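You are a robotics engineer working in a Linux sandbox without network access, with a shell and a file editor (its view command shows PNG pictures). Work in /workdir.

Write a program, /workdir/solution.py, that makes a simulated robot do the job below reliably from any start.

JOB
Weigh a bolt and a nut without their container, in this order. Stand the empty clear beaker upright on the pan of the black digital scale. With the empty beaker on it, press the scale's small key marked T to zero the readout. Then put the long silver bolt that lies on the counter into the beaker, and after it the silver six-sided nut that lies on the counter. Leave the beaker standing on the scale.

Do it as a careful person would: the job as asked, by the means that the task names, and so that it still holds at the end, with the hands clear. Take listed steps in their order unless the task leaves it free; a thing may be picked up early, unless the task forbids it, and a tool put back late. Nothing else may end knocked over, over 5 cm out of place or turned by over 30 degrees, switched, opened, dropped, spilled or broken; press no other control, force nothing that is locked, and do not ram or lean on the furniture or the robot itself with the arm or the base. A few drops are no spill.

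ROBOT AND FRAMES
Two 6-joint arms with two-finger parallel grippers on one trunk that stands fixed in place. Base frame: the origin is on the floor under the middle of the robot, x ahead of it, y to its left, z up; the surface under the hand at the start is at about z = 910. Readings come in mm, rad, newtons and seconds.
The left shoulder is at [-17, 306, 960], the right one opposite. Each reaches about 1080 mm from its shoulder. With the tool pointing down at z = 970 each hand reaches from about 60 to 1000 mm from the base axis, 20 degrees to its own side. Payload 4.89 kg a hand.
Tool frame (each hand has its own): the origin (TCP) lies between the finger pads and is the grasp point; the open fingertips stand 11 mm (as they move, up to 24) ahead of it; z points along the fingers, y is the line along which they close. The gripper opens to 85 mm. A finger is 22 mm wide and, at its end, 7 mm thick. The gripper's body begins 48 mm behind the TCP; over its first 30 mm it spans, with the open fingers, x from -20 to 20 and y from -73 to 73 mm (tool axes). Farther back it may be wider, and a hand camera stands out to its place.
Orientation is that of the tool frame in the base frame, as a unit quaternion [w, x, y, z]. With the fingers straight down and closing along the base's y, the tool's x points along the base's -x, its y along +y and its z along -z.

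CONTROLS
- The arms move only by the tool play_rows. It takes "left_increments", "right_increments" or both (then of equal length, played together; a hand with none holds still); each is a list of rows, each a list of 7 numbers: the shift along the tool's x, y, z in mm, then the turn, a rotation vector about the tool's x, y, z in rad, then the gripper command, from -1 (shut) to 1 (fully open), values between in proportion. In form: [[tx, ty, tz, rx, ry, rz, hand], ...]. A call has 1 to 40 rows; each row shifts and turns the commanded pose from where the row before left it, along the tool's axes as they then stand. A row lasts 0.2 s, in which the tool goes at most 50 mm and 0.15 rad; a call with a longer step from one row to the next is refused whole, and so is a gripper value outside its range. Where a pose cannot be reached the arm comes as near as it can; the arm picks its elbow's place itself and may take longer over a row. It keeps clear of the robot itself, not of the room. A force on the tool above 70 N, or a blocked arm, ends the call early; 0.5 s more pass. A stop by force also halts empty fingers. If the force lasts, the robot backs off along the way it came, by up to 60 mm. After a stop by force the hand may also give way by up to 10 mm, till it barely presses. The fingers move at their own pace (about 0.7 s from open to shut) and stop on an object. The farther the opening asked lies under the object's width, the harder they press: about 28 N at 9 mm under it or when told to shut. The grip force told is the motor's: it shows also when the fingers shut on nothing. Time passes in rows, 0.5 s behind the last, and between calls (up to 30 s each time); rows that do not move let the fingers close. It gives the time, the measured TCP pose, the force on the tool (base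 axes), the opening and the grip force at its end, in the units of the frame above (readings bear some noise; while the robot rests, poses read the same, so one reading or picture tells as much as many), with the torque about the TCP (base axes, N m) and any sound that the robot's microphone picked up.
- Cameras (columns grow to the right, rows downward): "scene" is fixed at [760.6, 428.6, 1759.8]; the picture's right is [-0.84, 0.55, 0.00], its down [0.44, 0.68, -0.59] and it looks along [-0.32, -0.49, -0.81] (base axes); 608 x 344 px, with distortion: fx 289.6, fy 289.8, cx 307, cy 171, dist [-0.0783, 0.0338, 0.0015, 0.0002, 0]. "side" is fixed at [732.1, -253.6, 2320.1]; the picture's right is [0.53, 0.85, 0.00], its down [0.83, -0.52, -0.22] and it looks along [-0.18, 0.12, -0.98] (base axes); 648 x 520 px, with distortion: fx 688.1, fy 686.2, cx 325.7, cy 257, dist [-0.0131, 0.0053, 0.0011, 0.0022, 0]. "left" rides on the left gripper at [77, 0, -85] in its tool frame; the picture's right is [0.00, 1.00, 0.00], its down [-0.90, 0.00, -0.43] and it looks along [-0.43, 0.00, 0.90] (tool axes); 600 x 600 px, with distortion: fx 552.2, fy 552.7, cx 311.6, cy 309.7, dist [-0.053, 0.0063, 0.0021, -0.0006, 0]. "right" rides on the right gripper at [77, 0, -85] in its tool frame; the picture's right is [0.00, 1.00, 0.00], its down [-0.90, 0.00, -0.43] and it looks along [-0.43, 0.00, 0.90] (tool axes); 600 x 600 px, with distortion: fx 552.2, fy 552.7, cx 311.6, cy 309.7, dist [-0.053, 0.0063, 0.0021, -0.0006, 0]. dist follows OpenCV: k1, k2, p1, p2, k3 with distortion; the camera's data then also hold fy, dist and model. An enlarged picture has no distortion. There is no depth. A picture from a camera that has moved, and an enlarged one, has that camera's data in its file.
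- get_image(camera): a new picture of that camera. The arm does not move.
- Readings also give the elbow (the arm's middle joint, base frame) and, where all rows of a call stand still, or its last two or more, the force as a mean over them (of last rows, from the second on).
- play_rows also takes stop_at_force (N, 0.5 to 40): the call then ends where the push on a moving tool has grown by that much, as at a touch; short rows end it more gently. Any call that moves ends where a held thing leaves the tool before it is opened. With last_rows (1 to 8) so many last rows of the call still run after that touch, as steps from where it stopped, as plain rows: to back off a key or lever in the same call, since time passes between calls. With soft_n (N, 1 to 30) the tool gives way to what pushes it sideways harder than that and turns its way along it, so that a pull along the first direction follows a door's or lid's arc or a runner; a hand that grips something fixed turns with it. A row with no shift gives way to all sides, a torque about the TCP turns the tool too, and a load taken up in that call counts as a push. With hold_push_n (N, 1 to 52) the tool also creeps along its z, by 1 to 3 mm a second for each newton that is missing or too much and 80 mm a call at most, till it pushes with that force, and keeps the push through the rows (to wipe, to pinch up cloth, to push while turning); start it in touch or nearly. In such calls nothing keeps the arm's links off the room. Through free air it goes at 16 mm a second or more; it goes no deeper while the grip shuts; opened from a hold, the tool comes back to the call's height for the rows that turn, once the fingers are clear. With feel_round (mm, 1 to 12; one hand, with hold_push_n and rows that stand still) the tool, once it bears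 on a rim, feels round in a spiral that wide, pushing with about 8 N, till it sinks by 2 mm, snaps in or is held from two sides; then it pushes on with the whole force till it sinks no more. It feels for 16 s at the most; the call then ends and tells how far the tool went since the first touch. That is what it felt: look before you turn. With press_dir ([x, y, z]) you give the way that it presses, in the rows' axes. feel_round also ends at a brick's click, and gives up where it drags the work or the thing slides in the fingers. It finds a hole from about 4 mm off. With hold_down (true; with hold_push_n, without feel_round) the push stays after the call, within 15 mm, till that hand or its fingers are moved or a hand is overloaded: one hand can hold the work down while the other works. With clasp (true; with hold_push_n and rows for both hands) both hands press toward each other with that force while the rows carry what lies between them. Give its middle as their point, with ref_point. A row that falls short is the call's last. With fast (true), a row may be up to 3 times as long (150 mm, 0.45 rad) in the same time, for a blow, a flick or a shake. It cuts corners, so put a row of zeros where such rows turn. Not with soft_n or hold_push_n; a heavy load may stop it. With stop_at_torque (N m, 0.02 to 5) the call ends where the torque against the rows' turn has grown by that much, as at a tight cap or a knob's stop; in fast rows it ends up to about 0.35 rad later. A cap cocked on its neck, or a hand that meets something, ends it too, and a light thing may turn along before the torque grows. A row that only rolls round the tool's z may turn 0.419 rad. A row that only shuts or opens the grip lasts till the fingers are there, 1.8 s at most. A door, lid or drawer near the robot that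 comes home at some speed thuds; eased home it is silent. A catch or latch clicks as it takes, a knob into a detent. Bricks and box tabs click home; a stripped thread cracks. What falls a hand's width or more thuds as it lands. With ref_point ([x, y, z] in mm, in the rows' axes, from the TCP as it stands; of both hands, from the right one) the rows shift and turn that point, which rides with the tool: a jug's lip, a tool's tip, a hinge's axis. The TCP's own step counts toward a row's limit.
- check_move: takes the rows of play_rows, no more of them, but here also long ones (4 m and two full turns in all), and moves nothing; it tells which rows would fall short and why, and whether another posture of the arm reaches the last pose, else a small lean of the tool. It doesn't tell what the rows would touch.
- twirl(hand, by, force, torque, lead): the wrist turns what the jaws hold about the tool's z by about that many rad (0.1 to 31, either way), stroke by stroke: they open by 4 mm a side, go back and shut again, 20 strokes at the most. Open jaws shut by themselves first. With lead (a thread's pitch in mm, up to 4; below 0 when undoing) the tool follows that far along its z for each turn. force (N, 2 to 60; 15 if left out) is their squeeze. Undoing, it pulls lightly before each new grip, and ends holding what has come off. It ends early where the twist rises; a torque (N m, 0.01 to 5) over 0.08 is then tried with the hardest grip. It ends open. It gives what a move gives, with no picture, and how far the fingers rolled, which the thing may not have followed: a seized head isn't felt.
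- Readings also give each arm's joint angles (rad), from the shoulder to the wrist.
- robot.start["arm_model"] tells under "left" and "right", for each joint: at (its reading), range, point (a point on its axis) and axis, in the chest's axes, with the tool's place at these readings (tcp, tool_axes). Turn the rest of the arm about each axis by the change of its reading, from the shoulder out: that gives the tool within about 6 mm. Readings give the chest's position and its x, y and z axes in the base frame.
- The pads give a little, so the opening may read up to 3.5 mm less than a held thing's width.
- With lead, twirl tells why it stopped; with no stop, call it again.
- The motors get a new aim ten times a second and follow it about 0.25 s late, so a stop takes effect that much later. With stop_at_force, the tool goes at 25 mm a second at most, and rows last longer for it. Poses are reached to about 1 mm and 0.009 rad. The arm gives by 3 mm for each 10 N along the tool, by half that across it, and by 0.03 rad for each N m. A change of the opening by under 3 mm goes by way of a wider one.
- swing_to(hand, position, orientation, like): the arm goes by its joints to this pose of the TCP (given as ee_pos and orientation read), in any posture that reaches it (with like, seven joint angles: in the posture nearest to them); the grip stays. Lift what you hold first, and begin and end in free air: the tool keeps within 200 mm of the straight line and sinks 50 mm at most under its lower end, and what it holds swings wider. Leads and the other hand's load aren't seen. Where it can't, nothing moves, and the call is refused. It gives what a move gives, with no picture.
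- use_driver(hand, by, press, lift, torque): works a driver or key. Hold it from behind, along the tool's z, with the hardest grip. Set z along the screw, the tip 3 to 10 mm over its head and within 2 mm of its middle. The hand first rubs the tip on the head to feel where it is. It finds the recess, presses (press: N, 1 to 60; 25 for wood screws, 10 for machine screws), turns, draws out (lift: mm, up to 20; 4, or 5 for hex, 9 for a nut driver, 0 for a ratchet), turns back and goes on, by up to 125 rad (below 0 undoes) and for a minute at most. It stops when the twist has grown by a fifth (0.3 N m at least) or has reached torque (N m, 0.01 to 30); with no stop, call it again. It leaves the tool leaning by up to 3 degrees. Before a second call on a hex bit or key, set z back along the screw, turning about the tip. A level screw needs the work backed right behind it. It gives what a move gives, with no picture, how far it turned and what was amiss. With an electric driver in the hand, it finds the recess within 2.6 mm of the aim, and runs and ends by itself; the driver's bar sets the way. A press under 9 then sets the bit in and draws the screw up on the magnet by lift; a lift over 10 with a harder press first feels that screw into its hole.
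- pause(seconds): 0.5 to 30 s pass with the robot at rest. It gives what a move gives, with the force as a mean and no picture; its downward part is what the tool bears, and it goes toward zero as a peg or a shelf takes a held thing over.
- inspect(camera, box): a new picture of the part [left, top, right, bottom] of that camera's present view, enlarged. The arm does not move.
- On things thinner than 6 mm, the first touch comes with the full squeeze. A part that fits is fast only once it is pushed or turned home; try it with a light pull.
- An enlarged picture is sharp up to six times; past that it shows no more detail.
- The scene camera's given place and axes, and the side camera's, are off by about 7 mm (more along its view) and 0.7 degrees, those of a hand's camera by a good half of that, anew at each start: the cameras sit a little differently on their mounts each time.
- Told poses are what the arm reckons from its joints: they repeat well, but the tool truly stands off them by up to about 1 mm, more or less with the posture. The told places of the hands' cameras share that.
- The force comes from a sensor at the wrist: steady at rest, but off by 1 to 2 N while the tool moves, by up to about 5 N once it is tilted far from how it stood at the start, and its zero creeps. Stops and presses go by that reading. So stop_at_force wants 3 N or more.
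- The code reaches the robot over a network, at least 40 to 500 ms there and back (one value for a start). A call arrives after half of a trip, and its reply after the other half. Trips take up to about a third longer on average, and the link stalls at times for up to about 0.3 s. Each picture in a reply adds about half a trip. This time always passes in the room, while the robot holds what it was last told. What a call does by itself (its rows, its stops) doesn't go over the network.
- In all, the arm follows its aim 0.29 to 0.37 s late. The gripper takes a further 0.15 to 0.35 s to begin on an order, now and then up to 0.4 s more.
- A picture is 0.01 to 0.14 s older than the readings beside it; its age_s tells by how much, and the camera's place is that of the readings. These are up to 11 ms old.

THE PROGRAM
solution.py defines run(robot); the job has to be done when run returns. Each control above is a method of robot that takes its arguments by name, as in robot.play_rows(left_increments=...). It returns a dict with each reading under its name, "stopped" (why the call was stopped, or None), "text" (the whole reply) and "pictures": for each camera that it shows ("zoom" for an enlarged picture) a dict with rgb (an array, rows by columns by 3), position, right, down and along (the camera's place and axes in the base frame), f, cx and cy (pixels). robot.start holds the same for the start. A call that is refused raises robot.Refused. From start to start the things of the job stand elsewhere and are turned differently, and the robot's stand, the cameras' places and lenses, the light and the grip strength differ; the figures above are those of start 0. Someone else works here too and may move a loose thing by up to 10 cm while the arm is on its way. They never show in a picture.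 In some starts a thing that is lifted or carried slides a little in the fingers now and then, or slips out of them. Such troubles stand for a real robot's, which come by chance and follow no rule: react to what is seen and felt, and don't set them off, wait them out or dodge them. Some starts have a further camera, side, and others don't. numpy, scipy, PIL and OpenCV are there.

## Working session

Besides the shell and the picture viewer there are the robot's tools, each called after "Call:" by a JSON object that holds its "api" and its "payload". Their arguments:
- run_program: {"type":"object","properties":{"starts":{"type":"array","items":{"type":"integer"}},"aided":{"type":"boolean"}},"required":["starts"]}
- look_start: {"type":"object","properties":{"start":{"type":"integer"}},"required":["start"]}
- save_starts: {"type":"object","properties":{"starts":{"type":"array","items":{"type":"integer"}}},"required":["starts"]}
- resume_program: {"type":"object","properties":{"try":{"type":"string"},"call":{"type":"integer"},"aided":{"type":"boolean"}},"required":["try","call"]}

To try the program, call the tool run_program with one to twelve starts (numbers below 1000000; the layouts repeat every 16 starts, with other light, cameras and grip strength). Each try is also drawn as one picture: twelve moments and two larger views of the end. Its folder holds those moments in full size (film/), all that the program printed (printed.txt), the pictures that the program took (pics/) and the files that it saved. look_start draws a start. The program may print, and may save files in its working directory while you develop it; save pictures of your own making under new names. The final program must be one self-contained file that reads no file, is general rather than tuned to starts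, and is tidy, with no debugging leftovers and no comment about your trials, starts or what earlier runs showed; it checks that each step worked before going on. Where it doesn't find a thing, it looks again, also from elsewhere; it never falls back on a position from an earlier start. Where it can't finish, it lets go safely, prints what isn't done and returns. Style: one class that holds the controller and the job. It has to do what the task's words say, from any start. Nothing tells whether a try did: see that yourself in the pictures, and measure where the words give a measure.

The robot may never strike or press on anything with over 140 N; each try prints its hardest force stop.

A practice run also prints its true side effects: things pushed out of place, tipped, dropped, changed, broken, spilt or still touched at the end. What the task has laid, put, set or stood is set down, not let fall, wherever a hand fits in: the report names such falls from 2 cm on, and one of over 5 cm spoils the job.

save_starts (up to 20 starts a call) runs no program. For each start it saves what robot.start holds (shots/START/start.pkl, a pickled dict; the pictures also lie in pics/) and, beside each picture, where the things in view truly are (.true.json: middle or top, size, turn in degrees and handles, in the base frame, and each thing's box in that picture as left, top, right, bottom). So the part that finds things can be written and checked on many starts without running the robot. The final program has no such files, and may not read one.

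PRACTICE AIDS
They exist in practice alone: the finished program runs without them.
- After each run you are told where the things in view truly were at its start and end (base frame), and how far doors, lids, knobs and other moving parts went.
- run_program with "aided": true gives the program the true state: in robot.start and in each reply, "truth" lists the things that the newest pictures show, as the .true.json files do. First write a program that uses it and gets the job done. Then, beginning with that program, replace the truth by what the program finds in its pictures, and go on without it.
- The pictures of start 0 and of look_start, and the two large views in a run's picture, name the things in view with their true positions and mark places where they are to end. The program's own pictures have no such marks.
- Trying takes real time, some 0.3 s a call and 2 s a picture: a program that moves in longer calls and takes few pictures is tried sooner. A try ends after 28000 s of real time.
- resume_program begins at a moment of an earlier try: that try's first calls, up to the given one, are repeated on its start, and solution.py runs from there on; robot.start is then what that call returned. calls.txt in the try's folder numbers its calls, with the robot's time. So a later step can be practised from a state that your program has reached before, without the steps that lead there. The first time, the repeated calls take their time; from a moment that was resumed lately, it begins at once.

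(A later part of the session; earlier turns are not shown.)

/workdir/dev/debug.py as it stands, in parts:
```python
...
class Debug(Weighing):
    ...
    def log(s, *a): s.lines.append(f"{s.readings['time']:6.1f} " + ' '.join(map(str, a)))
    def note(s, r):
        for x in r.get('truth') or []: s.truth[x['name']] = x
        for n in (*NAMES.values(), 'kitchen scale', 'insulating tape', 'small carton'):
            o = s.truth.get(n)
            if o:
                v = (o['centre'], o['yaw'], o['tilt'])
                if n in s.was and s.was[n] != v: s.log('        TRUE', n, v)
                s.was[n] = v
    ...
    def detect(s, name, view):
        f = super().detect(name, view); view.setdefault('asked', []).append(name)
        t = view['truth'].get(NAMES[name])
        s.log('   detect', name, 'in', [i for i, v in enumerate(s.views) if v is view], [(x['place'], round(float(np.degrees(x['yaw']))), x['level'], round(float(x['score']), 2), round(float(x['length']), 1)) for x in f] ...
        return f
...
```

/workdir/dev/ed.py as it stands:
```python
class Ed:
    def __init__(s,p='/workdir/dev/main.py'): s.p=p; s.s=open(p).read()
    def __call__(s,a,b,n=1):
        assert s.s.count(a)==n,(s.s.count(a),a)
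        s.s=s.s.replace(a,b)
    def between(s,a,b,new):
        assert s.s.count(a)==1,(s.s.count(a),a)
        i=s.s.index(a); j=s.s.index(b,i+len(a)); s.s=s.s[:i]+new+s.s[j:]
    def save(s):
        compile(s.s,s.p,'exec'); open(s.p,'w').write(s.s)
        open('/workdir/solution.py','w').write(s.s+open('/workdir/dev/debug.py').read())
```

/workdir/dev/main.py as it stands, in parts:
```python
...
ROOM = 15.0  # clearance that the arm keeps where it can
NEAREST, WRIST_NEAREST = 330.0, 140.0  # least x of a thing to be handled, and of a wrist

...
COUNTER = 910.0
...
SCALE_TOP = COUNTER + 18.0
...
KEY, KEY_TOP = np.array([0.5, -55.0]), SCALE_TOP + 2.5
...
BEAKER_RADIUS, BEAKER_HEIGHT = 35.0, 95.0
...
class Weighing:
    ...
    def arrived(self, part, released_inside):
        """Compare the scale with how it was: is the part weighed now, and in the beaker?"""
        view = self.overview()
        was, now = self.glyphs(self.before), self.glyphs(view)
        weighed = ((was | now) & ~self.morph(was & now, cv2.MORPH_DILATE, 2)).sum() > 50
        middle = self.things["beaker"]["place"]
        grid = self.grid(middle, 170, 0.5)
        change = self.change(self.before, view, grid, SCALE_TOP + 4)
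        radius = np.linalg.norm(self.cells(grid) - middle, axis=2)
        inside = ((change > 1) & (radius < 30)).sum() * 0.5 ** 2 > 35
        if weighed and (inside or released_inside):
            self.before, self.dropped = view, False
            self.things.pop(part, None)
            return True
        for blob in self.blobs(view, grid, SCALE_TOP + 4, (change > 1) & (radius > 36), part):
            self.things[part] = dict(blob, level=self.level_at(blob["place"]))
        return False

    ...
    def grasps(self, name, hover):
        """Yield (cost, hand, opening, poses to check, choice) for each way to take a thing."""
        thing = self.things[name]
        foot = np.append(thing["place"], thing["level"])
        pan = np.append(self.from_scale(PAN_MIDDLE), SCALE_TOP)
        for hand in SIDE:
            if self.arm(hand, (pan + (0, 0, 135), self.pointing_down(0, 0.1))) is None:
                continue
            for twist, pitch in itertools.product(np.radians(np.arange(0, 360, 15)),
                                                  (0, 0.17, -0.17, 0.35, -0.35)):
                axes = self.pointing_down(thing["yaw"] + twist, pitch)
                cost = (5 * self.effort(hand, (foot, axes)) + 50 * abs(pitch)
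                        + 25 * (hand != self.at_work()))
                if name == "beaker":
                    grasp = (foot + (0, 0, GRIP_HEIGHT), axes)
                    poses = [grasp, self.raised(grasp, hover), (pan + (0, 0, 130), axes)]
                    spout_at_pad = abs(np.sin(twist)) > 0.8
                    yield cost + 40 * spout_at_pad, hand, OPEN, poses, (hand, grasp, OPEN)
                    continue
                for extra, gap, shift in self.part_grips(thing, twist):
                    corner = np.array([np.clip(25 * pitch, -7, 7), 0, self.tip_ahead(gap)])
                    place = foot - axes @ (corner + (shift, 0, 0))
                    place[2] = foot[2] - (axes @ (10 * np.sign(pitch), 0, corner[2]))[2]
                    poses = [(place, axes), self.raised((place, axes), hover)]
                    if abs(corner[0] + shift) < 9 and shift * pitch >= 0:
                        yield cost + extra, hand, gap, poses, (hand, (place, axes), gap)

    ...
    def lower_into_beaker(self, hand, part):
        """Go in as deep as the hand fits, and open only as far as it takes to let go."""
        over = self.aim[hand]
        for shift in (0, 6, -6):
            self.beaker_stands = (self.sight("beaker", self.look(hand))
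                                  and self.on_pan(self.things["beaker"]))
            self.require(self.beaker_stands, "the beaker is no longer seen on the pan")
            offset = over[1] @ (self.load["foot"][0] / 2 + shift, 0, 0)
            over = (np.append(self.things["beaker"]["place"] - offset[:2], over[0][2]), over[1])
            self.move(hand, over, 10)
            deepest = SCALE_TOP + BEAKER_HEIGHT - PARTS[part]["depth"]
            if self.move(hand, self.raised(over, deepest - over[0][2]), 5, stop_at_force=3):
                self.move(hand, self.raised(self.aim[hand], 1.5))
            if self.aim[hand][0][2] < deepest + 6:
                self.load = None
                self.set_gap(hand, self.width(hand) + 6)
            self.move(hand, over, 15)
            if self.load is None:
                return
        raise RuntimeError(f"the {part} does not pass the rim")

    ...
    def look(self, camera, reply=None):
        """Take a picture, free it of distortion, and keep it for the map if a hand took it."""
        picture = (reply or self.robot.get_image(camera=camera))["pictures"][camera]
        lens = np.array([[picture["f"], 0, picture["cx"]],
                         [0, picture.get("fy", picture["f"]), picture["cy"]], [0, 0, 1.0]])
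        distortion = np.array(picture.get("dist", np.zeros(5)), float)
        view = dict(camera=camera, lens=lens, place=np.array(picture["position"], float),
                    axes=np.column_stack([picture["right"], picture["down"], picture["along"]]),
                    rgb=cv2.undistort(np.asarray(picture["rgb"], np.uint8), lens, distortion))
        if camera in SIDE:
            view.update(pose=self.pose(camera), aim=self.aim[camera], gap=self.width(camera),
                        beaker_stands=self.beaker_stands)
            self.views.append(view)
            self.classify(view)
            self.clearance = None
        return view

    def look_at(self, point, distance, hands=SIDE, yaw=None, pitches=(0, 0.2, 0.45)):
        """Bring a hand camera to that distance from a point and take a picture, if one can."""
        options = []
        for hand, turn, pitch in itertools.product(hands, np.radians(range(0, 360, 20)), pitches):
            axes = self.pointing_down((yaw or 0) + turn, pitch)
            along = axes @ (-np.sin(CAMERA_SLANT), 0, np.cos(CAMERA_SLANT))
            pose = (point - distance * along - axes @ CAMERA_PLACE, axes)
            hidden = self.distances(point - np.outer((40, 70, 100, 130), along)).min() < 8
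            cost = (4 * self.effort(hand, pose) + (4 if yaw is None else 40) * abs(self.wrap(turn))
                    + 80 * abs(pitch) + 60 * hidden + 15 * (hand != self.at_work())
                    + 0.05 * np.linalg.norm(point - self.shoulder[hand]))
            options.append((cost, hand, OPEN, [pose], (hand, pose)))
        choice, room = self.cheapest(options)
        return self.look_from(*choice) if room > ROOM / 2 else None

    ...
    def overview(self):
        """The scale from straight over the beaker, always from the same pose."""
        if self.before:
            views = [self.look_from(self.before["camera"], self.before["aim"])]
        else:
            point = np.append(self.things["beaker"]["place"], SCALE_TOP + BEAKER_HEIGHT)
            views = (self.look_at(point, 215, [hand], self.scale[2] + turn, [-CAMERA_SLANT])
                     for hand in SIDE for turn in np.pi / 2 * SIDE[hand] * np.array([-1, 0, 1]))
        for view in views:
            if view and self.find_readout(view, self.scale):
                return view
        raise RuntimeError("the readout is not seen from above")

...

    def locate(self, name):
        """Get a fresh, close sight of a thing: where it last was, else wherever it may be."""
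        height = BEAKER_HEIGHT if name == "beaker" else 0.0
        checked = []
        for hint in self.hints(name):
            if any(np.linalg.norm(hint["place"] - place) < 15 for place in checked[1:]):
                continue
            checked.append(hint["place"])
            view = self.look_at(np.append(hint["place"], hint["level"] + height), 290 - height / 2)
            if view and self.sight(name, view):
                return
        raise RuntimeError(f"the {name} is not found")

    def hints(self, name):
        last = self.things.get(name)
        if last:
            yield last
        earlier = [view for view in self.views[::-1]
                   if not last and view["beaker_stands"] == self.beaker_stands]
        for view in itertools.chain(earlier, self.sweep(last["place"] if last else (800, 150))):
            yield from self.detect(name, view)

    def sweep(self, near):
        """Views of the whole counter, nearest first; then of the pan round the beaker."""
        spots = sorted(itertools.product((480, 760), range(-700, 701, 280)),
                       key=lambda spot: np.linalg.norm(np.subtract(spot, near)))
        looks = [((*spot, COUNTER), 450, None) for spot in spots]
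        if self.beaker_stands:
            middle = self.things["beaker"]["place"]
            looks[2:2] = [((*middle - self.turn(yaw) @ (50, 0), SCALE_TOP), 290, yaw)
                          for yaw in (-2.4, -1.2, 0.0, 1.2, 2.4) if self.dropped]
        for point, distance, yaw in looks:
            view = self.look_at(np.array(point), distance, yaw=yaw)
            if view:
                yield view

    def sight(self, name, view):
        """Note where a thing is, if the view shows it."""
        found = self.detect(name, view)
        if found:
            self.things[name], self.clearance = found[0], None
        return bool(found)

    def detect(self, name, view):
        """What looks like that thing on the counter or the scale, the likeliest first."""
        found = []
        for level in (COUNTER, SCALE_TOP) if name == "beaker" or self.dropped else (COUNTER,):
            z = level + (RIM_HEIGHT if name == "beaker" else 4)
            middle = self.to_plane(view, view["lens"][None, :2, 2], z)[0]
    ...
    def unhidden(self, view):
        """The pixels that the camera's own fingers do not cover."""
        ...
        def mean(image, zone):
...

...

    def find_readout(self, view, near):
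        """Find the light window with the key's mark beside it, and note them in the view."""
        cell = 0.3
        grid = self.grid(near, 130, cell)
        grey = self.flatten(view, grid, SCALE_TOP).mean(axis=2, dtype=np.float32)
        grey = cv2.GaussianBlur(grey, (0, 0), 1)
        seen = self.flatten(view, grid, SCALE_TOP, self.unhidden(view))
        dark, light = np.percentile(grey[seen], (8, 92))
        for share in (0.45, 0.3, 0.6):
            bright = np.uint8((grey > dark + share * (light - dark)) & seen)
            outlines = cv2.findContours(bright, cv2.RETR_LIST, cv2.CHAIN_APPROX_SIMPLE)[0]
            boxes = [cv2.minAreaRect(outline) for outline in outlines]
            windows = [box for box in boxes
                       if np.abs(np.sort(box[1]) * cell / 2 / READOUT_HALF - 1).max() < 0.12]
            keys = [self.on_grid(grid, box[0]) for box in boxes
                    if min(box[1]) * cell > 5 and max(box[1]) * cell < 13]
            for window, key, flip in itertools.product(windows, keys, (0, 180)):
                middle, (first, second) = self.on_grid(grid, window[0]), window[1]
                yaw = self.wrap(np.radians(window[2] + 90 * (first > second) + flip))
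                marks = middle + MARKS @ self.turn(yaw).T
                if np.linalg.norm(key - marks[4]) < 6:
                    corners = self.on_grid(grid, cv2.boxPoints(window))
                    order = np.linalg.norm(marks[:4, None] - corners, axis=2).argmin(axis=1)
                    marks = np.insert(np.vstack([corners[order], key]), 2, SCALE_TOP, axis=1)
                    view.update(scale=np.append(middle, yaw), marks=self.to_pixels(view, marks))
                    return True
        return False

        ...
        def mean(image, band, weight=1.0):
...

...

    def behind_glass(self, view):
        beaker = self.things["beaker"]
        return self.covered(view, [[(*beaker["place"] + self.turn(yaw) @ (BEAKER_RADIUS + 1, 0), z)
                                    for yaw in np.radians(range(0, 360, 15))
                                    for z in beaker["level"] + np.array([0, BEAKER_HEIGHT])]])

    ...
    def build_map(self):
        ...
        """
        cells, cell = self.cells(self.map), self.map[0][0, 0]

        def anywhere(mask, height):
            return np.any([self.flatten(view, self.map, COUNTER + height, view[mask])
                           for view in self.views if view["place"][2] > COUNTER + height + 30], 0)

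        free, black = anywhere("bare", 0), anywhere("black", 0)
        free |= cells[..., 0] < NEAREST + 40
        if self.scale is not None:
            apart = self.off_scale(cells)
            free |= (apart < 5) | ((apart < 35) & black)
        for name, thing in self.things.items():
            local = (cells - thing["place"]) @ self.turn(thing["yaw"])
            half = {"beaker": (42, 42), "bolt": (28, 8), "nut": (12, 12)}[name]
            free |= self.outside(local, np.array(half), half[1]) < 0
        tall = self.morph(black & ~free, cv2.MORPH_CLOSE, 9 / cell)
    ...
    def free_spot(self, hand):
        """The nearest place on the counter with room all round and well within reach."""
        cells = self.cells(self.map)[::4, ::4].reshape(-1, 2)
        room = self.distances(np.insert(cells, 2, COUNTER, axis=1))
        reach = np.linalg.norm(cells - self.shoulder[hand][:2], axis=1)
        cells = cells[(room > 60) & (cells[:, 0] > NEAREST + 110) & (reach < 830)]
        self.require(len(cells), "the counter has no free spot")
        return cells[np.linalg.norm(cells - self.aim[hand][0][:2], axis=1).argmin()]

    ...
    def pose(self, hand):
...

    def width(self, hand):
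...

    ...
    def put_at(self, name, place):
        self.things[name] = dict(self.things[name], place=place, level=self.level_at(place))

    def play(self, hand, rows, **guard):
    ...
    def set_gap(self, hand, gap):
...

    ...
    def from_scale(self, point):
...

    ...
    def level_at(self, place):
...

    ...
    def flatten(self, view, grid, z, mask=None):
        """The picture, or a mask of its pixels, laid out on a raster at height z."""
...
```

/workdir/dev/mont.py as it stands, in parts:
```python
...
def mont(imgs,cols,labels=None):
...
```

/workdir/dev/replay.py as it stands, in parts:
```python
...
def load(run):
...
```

```bash
cd /workdir; grep -B32 -A8 -m1 "TROUBLE the beaker slid" runs/009_start14/log.txt | cut -c1-160; echo; grep -B6 -A3 -m1 "TROUBLE the readout" runs/009_start14/log.txt | cut -c1-160; echo; awk '/STEP put/{f=1} f' runs/009_start4/log.txt | grep -v "\[\] true" | cut -c1-170 | head -130
```

```text
  37.9    r 11 [ 379.5 -220.  1259.6] yaw -0 lean 0 w 85.3   
  37.9    look right 8
  42.2    r 13 [ 355.5  190.6 1167.8] yaw -0 lean 0 w 85.3   
  42.2    look right 9
  46.0    r 11 [ 418.   197.9 1063.8] yaw -57 lean 0 w 85.3   
  46.0    look right 10
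  51.1    r 18 [ 419.3  150.2 1063.8] yaw 57 lean 0 w 85.3   
  51.1    look right 11
  51.1 CAL right [-1.4 -0.1 -0.2] [-0.1  0.  -0.1] [434.7 191.8  -0. ]
  51.1 STEP stand the beaker on the scale
  51.1    detect beaker in [11] [] true ([394.0, -124.0, 957.0], -69.0)
  51.1    detect beaker in [10] [] true ([394.0, -124.0, 957.0], -69.0)
  51.1    detect beaker in [9] [] true ([394.0, -124.0, 957.0], -69.0)
  51.1    detect beaker in [8] [(array([ 395.9, -127.4]), 108, 910.0, 0.75, 0.0)] true ([394.0, -124.0, 957.0], -69.0)
  56.8    r 11 [ 367.7 -127.5 1139.1] yaw -0 lean 0 w 85.3   
  56.8    look right 12
  56.8    detect beaker in [12] [(array([ 395.5, -127.1]), 111, 910.0, 0.8, 0.0)] true ([394.0, -124.0, 957.0], -69.0)
  56.8    plan beaker right [ 395.5 -127.1  980. ] gap 85.0 room 184.3
  60.2    r 6 [ 395.7 -127.4 1038.2] yaw -24 lean 0 w 85.3   
  60.2    look right 13
  60.2    detect beaker in [13] [(array([ 395.9, -126.9]), 111, 910.0, 0.79, 0.0)] true ([394.0, -124.0, 957.0], -69.0)
  64.3    r 12 [ 395.7 -127.3  981. ] yaw -24 lean 0 w 85.3 3.5  
  64.3    look right 14
  64.3    detect beaker in [14] [(array([ 395.5, -126.2]), 108, 910.0, 0.82, 0.0)] true ([394.0, -124.0, 957.0], -69.0)
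  66.6    r 1 [ 395.7 -127.3  981.2] yaw -24 lean 0 w 67.6   
  66.6         TRUE lab beaker ([394.0, -125.0, 957.0], -69.0, 0)
  66.6    look right 15
  66.6    detect beaker in [15] [(array([ 395.1, -126.9]), 0, 910.0, 0.46, 0.0)] true ([394.0, -125.0, 957.0], -69.0)
  69.4    r 5 [ 395.3 -127.4  994.4] yaw -24 lean 0 w 68.0   
  69.4         TRUE lab beaker ([393.0, -125.0, 958.0], -69.0, 0)
  69.4    look right 16
  69.4    sunk 12.0
  69.4 TROUBLE the beaker slid in the fingers
  72.8    r 30 [ 395.3 -127.4  994.4] yaw -24 lean 0 w 68.0 3 stopped in row 3 (right hand): the force on the tool changed by as much as  
  74.3    r 1 [ 395.3 -127.4  994.4] yaw -24 lean 0 w 84.4   
  74.3         TRUE lab beaker ([393.0, -125.0, 957.0], -69.0, 0)
  76.6    r 7 [ 395.  -127.3 1052.5] yaw -24 lean 0 w 84.4   
  76.6 STEP stand the beaker on the scale
  79.1    r 7 [ 368.6 -127.5 1139.4] yaw 0 lean 0 w 84.4   
  80.2    r 1 [ 368.6 -127.6 1139.3] yaw 0 lean 0 w 84.4   
  80.2    look right 17

 229.9         TRUE 40 mm M5 bolt ([539.0, 198.0, 936.0], -92.0, 0)
 229.9         TRUE M8 nut ([539.0, 193.0, 941.0], -150.0, 4)
 232.2    l 7 [ 538.2  191.6 1062.7] yaw -90 lean 0 w 19.1   
 234.7    l 7 [ 538.6  158.1 1128.3] yaw -90 lean 25 w 19.1   
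 237.0    l 1 [ 538.7  158.2 1128.2] yaw -90 lean 25 w 84.8   
 237.0    look left 38
 237.0 TROUBLE the readout is not seen from above
 237.0 STEP put the nut into the beaker
 237.0    look left 39
 237.0 TROUBLE the readout is not seen from above

 122.6 STEP put the bolt into the beaker
 128.5    r 19 [ 380.4 -539.7 1261.1] yaw -0 lean 0 w 85.0   
 132.7    l 15 [ 538.7  104.9 1128. ] yaw -90 lean 25 w 85.0   
 132.7    look left 22
 138.0    l 15 [ 643.1  139.7 1231.1] yaw -0 lean 0 w 85.0   
 138.0    look left 23
 142.2    l 10 [ 642.5  419.9 1230.7] yaw -0 lean 0 w 85.0   
 142.2    look left 24
 146.5    l 10 [ 379.5  539.2 1259.5] yaw 0 lean 0 w 85.0   
 150.5    r 14 [ 642.7 -139.3 1230.3] yaw 0 lean 0 w 85.0   
 150.5    look right 25
 155.1    r 12 [ 363.   140.2 1230.4] yaw 0 lean 0 w 85.0   
 155.1    look right 26
 161.1    r 19 [ 377.9 -539.7 1259.2] yaw -0 lean 0 w 85.0   
 163.5    l 6 [ 363.2  419.7 1231.4] yaw -0 lean 0 w 85.0   
 163.5    look left 27
 163.5    detect bolt in [27] [(array([412.8, 492.8]), 74, 910.0, -96.63, 44.0)] true ([414.0, 493.0, 914.0], -105.0)
 167.1    l 7 [ 365.1  492.  1086.6] yaw -0 lean 0 w 85.0   
 167.1    look left 28
 167.1    detect bolt in [28] [(array([412.3, 492.1]), 73, 910.0, -4.55, 43.8)] true ([414.0, 493.0, 914.0], -105.0)
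 167.1    plan bolt left [411.5 490.9 935.4] gap 30.712388980384684 room 12.7
 170.4    l 1 [ 365.1  492.  1086.7] yaw -0 lean 0 w 30.4   
 173.8    l 11 [411.1 490.5 967.4] yaw 58 lean 20 w 30.4   
 173.8    look left 29
 173.8    detect bolt in [29] [(array([412.4, 493.2]), 74, 910.0, -0.58, 44.3)] true ([414.0, 493.0, 914.0], -105.0)
 177.0    l 6 [411.2 491.5 939.8] yaw 58 lean 20 w 30.4 3.5  
 179.1    l 8 [411.5 491.5 936.4] yaw 58 lean 20 w 30.4 3 stopped in row 5 (left hand): the force on the tool changed by as much as w 
 181.0    l 4 [411.4 491.6 937.5] yaw 58 lean 20 w 30.4   
 181.0    look left 30
 181.0    detect bolt in [30] [(array([411.9, 492.6]), 74, 910.0, -29.84, 43.5)] true ([414.0, 493.0, 914.0], -105.0)
 183.9    l 1 [411.2 491.  941.9] yaw 58 lean 20 w 0.0  stopped in row 1 (left hand): the held thing left the tool; the commanded p 
 183.9         TRUE 40 mm M5 bolt ([415.0, 493.0, 914.0], -123.0, 0)
 185.9    l 1 [411.2 491.  941.9] yaw 58 lean 20 w 30.8   
 185.9         TRUE 40 mm M5 bolt ([418.0, 491.0, 913.0], -123.0, 60)
 188.1    l 5 [412.3 491.6 967. ] yaw 58 lean 20 w 30.8   
 188.1 TROUBLE the fingers missed the bolt
 188.1 STEP put the bolt into the beaker
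 191.7    l 11 [ 363.8  492.2 1086.1] yaw -0 lean 0 w 30.8   
 193.9    l 1 [ 363.9  492.2 1086. ] yaw -0 lean 0 w 85.0   
 193.9    look left 31
 193.9    detect bolt in [31] [(array([416.2, 490.1]), 54, 910.0, -10.62, 42.9)] true ([418.0, 491.0, 913.0], -123.0)
 193.9    plan bolt left [415.3 488.9 935.7] gap 26.0 room 13.3
 197.2    l 1 [ 363.9  492.2 1086. ] yaw -0 lean 0 w 26.2   
 200.6    l 11 [414.8 489.1 967.5] yaw 54 lean 20 w 26.2   
 200.6         TRUE 40 mm M5 bolt ([370.0, 412.0, 913.0], -124.0, 60)
 200.6    look left 32
 205.1    l 11 [ 368.2  490.4 1086.4] yaw 0 lean 0 w 26.2   
 207.3    l 1 [ 368.3  490.4 1086.6] yaw 0 lean 0 w 85.0   
 207.3    look left 33
 207.3    detect bolt in [33] [(array([367.7, 412.6]), 53, 910.0, -88.05, 44.0)] true ([370.0, 412.0, 913.0], -124.0)
 207.3    plan bolt left [367.7 412.6 933.7] gap 26.0 room 81.1
 210.5    l 1 [ 368.4  490.4 1086.6] yaw 0 lean 0 w 25.9   
 213.7    l 10 [367.4 412.9 966.2] yaw 52 lean 0 w 25.9   
 213.7    look left 34
 213.7    detect bolt in [34] [(array([369.6, 411.9]), 54, 910.0, -16.54, 44.4)] true ([370.0, 412.0, 913.0], -124.0)
 216.9    l 6 [368.9 412.  938.4] yaw 53 lean 0 w 25.9 3.5  
 219.0    l 8 [369.4 412.3 934.3] yaw 53 lean 0 w 25.9 3 stopped in row 6 (left hand): the force on the tool changed by as much as w 
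 221.0    l 4 [369.4 412.3 934.3] yaw 53 lean 0 w 25.9   
 221.0    look left 35
 221.0    detect bolt in [35] [(array([369.5, 412. ]), 54, 910.0, -30.82, 44.1)] true ([370.0, 412.0, 913.0], -124.0)
 223.8    l 1 [369.6 412.  935. ] yaw 53 lean 0 w 7.7   
 223.8         TRUE 40 mm M5 bolt ([370.0, 412.0, 913.0], -125.0, 61)
 226.1    l 6 [369.6 412.2 966.9] yaw 53 lean 0 w 7.7   
 226.1         TRUE 40 mm M5 bolt ([370.0, 412.0, 945.0], -125.0, 61)
 229.9    l 12 [537.  264.3 968.5] yaw 90 lean 0 w 7.7   
 229.9         TRUE 40 mm M5 bolt ([538.0, 265.0, 947.0], -88.0, 61)
 232.5    l 7 [ 537.5  264.3 1063.3] yaw 90 lean 0 w 7.7   
 232.5         TRUE 40 mm M5 bolt ([538.0, 265.0, 1042.0], -88.0, 61)
 235.6    l 9 [ 537.9  137.9 1063.8] yaw 90 lean 0 w 7.7   
 235.6         TRUE 40 mm M5 bolt ([538.0, 139.0, 1042.0], -88.0, 61)
 235.6    look left 36
 235.6    detect beaker in [36] [(array([538.9, 138.9]), 6, 928.0, 0.51, 0.0)] true ([540.0, 139.0, 975.0], 175.0)
 238.7    l 4 [ 539.   138.1 1063.8] yaw 90 lean 0 w 7.7   
 238.7         TRUE 40 mm M5 bolt ([539.0, 139.0, 1042.0], -88.0, 61)
 242.3    l 12 [ 539.1  138.5 1004.8] yaw 90 lean 0 w 7.7 3  
 242.3         TRUE 40 mm M5 bolt ([539.0, 139.0, 983.0], -88.0, 61)
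 244.1    l 1 [ 539.1  138.5 1004.8] yaw 90 lean 0 w 14.0   
 244.1         TRUE 40 mm M5 bolt ([533.0, 141.0, 936.0], -95.0, 0)
 246.7    l 7 [ 538.4  138.4 1063.8] yaw 90 lean 0 w 14.0   
 253.3    l 26 [ 538.9  104.7 1129. ] yaw -90 lean 25 w 14.0   
 255.5    l 1 [ 538.9  104.8 1129. ] yaw -90 lean 25 w 84.7   
 255.5    look left 37
 255.5 STEP put the nut into the beaker
 255.5    detect nut in [37] [(array([658.5, 154.7]), 72, 910.0, -122.01, 14.5)] true ([658.0, 157.0, 913.0], -168.0)
 259.4    l 8 [ 635.3  195.9 1087.6] yaw -60 lean 0 w 84.7   
 259.4    look left 38
 259.4    detect nut in [38] [(array([657.9, 154.9]), 72, 910.0, -2.16, 14.2)] true ([658.0, 157.0, 913.0], -168.0)
 259.4    plan nut left [657.9 154.9 933.4] gap 30.0 room 12.5
 262.7    l 1 [ 635.2  195.8 1087.6] yaw -60 lean 0 w 30.1   
 267.3    l 17 [657.8 154.5 966. ] yaw -168 lean 0 w 30.1   
 267.3    look left 39
 267.3    detect nut in [39] [(array([655.4, 156.4]), 71, 910.0, -15.94, 15.0)] true ([658.0, 157.0, 913.0], -168.0)
 267.3    plan nut left [662.3 157.8 933.4] gap 30.0 room 17.1
 270.4    l 4 [662.4 157.8 965.8] yaw -169 lean 0 w 30.1   
 270.4    look left 40
 270.4    detect nut in [40] [(array([655.3, 156.8]), 71, 910.0, -21.09, 15.5)] true ([658.0, 157.0, 913.0], -168.0)
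 273.5    l 6 [662.5 158.6 938.9] yaw -169 lean 0 w 30.1 3.5  
 275.6    l 8 [662.3 158.4 934.2] yaw -169 lean 0 w 30.1 3 stopped in row 5 (left hand): the force on the tool changed by as much as w 
 277.6    l 4 [662.4 158.6 935.7] yaw -169 lean 0 w 30.1   
 277.6    look left 41
 280.4    l 1 [662.4 158.6 935.6] yaw -169 lean 0 w 12.9   
 280.4         TRUE M8 nut ([658.0, 157.0, 913.0], -169.0, 0)
 282.8    l 6 [662.2 158.4 967.9] yaw -169 lean 0 w 12.9   
 282.8         TRUE M8 nut ([658.0, 157.0, 946.0], -169.0, 0)
 286.8    l 13 [538.  264.  967.9] yaw -90 lean 0 w 12.9   
 286.8         TRUE M8 nut ([538.0, 260.0, 945.0], -90.0, 0)
 289.5    l 7 [ 537.6  263.9 1063. ] yaw -90 lean 0 w 12.9   
 289.5         TRUE M8 nut ([538.0, 260.0, 1041.0], -90.0, 0)
 292.4    l 9 [ 539.4  138.5 1062.9] yaw -90 lean 0 w 12.9   
 292.4         TRUE M8 nut ([539.0, 134.0, 1041.0], -90.0, 0)
 292.4    look left 42
 292.4    detect beaker in [42] [(array([538.2, 138.6]), 333, 928.0, 0.58, 0.0)] true ([540.0, 139.0, 975.0], 175.0)
 295.5    l 4 [ 538.   142.4 1063.1] yaw -90 lean 0 w 12.9   
 295.5         TRUE M8 nut ([538.0, 138.0, 1041.0], -90.0, 0)
 299.1    l 12 [ 538.3  142.1 1005.1] yaw -90 lean 0 w 12.9 3  
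 299.1         TRUE M8 nut ([538.0, 138.0, 983.0], -90.0, 0)
 301.4    l 1 [ 538.2  142.  1006.3] yaw -90 lean 0 w 19.2   
 301.4         TRUE lab beaker ([540.0, 139.0, 976.0], 175.0, 0)
 301.4         TRUE 40 mm M5 bolt ([531.0, 141.0, 936.0], -94.0, 0)
 301.4         TRUE M8 nut ([559.0, 137.0, 935.0], -65.0, 180)
 303.9    l 7 [ 538.1  142.2 1062.9] yaw -90 lean 0 w 19.2   
 303.9         TRUE lab beaker ([540.0, 139.0, 975.0], 175.0, 0)
 303.9         TRUE M8 nut ([559.0, 136.0, 935.0], -65.0, 180)
 306.8    l 7 [ 539.4  104.7 1128.3] yaw -90 lean 26 w 19.2   
 309.1    l 1 [ 539.5  104.8 1128.1] yaw -90 lean 26 w 85.0   
 309.1    look left 43
 309.1 STEP take the hands clear
 314.4    l 15 [ 379.1  540.3 1259.6] yaw -0 lean 0 w 85.0   
 314.4 STEP take the hands clear
 316.4    r 4 [ 377.9 -539.7 1259.2] yaw -0 lean 0 w 85.0   
```

```bash
cd /workdir; python3 - <<'EOF'
import sys,glob,os; sys.path.insert(0,'/workdir/dev')
from replay import *
w=load('009_start14')
ims=[]
for i in (38,):
    v=w.views[i]; ims.append(v['rgb'])
    grid=w.grid(w.scale,90,0.3); G=w.grid(w.scale,130,0.3)
    grey=cv2.GaussianBlur(w.flatten(v,G,SCALE_TOP).mean(axis=2,dtype=np.float32),(0,0),1); seen=w.flatten(v,G,SCALE_TOP,w.unhidden(v))
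    dark,light=np.percentile(grey[seen],(8,92)); print(dark,light)
    ims.append(w.flatten(v,grid,SCALE_TOP))
    for sh in (0.45,): ims.append(np.uint8(((grey>dark+sh*(light-dark))&seen)*155+seen*100)[133:-133,133:-133])
import matplotlib; 
EOF
python3 - <<'EOF'
import sys,glob,os; sys.path.insert(0,'/workdir/dev')
from replay import *
w=load('009_start14')
ims=[]
v=w.views[38]; ims.append(v['rgb'])
grid=w.grid(w.scale,90,0.3); G=w.grid(w.scale,130,0.3)
grey=cv2.GaussianBlur(w.flatten(v,G,SCALE_TOP).mean(axis=2,dtype=np.float32),(0,0),1); seen=w.flatten(v,G,SCALE_TOP,w.unhidden(v))
dark,light=np.percentile(grey[seen],(8,92))
ims.append(w.flatten(v,grid,SCALE_TOP))
ims.append(np.uint8(((grey>dark+.45*(light-dark))&seen)*155+seen*100)[133:-133,133:-133])
for run in ('009_start15','009_start3','009_start14'):
    w=load(run); g=w.grid((350,0),(100,900),1.5)
    ims.append(cv2.resize(np.hstack([w.flatten(w.views[i],g,910)*w.flatten(w.views[i],g,910,w.unhidden(w.views[i]))[...,None] for i in (2,3,4,8)]),(600,600)))
save('/workdir/dev/m.png',mont(ims,3))
EOF
```

```text
27.905398712158203 136.91745849609376Traceback (most recent call last):
  File "<stdin>", line 12, in <module>
ModuleNotFoundError: No module named 'matplotlib'
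```

View /workdir/dev/m.png

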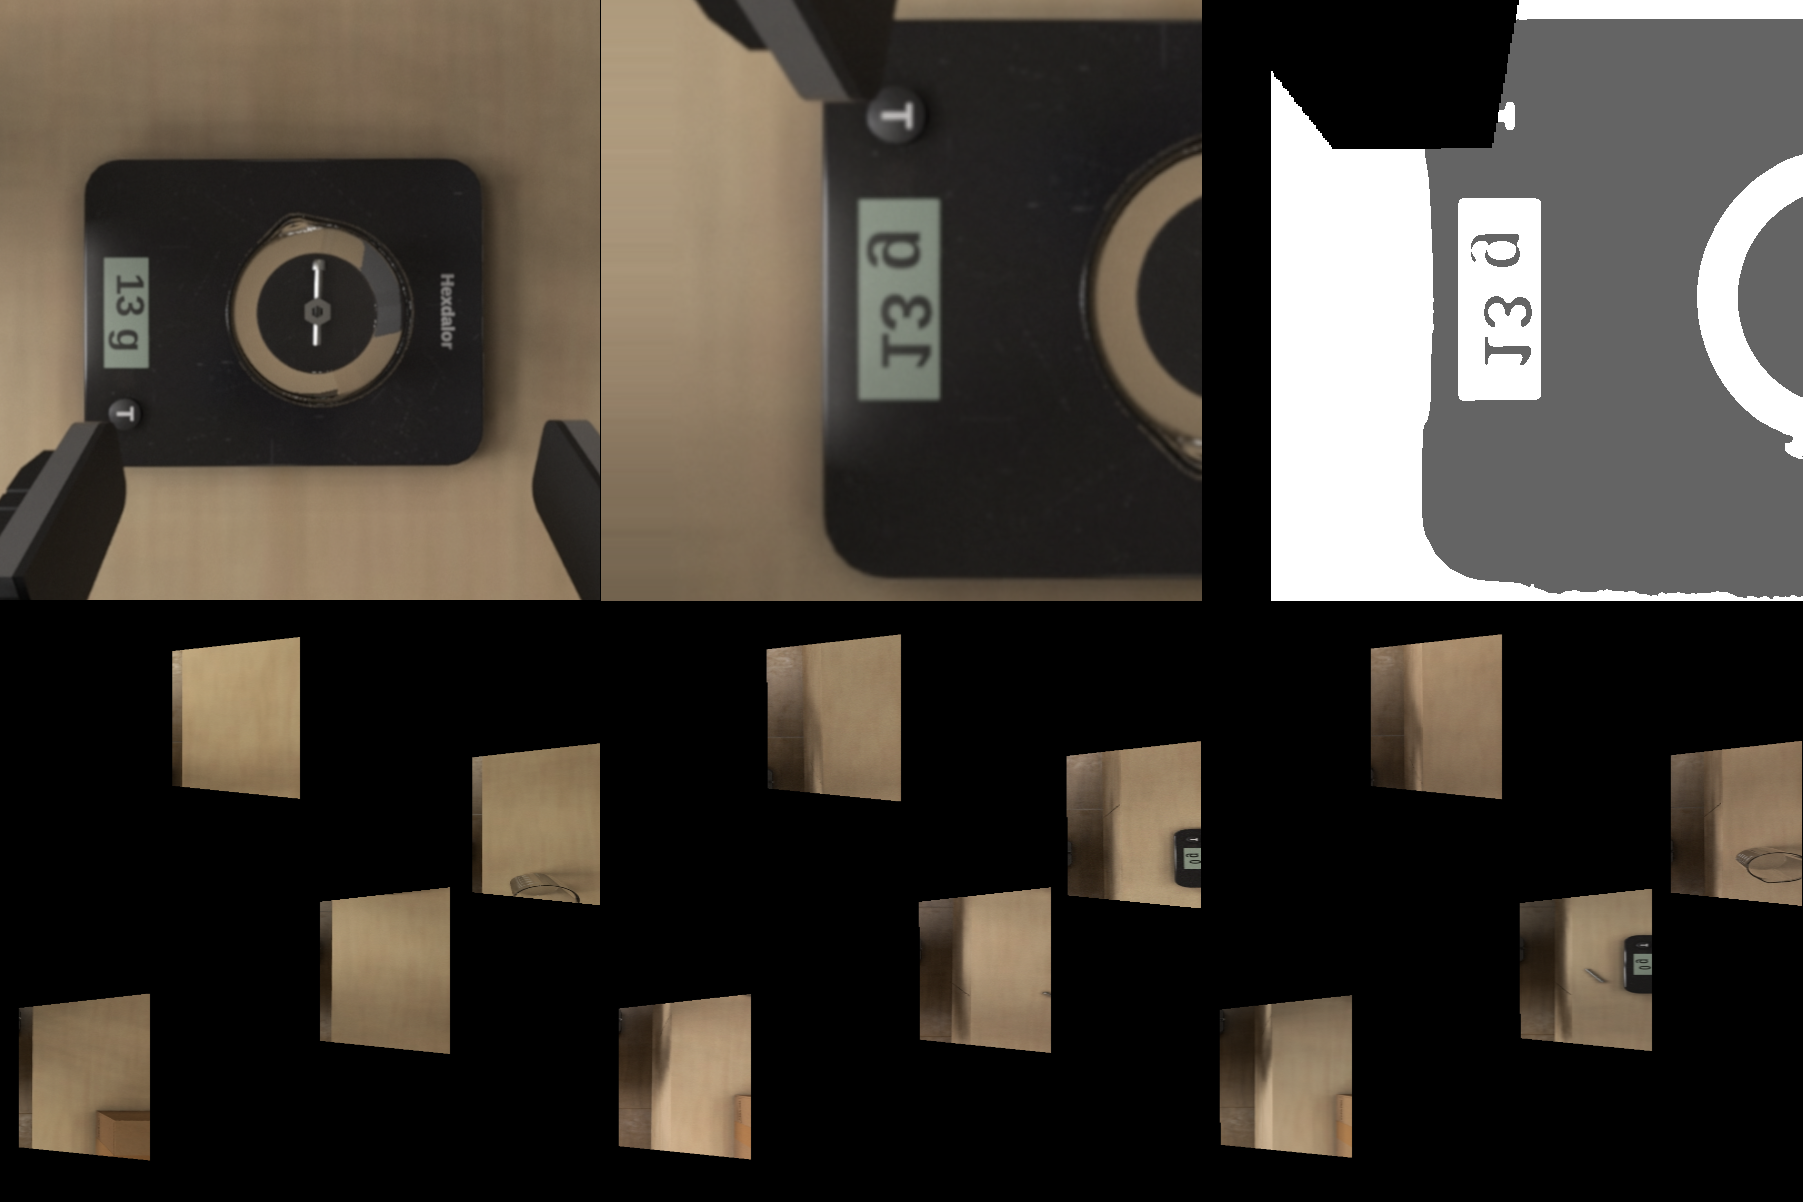

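```bash
cd /workdir; python3 - <<'EOF'
import sys; sys.path.insert(0,'/workdir/dev')
from ed import Ed
rep=Ed()
rep('''    def find_readout(self, view, near):
        """Find the light window with the key's mark beside it, and note them in the view."""
''','''    def find_readout(self, view, near, with_key=True):
        """Find the light window and the key's mark beside it, and note them in the view."""
''')
rep('''            for window, key, flip in itertools.product(windows, keys, (0, 180)):
''','''            keys += [] if with_key else [self.from_scale(KEY)]
            for window, key, flip in itertools.product(windows, keys, (0, 180)):
''')
rep('''            if view and self.find_readout(view, self.scale):
                return view
''','''            if view and self.find_readout(view, self.scale, with_key=False):
                return view
''')
rep("NEAREST, WRIST_NEAREST = 330.0, 140.0","NEAREST, WRIST_NEAREST = 295.0, 140.0")
rep("NEAREST + 40","NEAREST + 55")
rep("NEAREST + 110","NEAREST + 160")
rep("self.set_gap(hand, self.width(hand) + 6)","self.set_gap(hand, self.width(hand) + 4.5)")
rep.between('''    def locate(self''','''    def sweep(''','''    def locate(self, name):
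        """Follow hints, from where it last was on, till a close look bears one out."""
        height = BEAKER_HEIGHT if name == "beaker" else 0.0
        checked = []
        for hint in self.hints(name):
            for _ in range(2):
                if sum(np.linalg.norm(hint["place"] - place) < 15 for place in checked) > 1:
                    break
                checked.append(hint["place"])
                view = self.look_at(np.append(hint["place"], hint["level"] + height), 290 - height / 2)
                found = self.detect(name, view) if view else []
                if not found:
                    break
                if np.linalg.norm(found[0]["place"] - hint["place"]) < 12:
                    return self.note(name, found[0])
                hint = found[0]
        raise RuntimeError(f"the {name} is not found")

    def hints(self, name):
        last = self.things.get(name)
        if last:
            yield last
        earlier = [view for view in self.views[::-1] if not last and view["place"][2] > COUNTER + 320]
        for view in itertools.chain(earlier, self.sweep(last["place"] if last else (800, 150))):
            yield from self.detect(name, view)

''')
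rep('''        if found:
            self.things[name], self.clearance = found[0], None
        return bool(found)
''','''        if found:
            self.note(name, found[0])
        return bool(found)

    def note(self, name, sighting):
        self.things[name], self.clearance = sighting, None
        for view in self.views:
            view.setdefault("beaker", self.things["beaker"])
''')
rep('''            view.update(pose=self.pose(camera), aim=self.aim[camera], gap=self.width(camera),
                        beaker_stands=self.beaker_stands)
''','''            view.update(pose=self.pose(camera), aim=self.aim[camera], gap=self.width(camera))
''')
rep('''    def behind_glass(self, view):
        beaker = self.things["beaker"]
''','''    def behind_glass(self, view):
        beaker = view.get("beaker", self.things["beaker"])
''')
rep('''        self.things[name] = dict(self.things[name], place=place, level=self.level_at(place))
''','''        self.note(name, dict(self.things[name], place=place, level=self.level_at(place)))
''')
rep('''            self.things[part] = dict(blob, level=self.level_at(blob["place"]))
''','''            self.note(part, dict(blob, level=self.level_at(blob["place"])))
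''')
rep("50 * abs(pitch)","80 * abs(pitch)")
rep.save()
d=open('dev/debug.py').read().replace('s.note(','s.tnote(').replace('def note(','def tnote(')
open('dev/debug.py','w').write(d); rep.save()
EOF
sed -i '/^np.set_printoptions(precision=2)/,$d' dev/ev_part.py; python3 dev/ev_part.py 008 009
```

```text
hit bolt 186
 err [1.6 2.8 5.2]
hit nut 148
 err [1.8 2.7 4. ]
false bolt 1
false nut 2
miss bolt 0
miss nut 3
```

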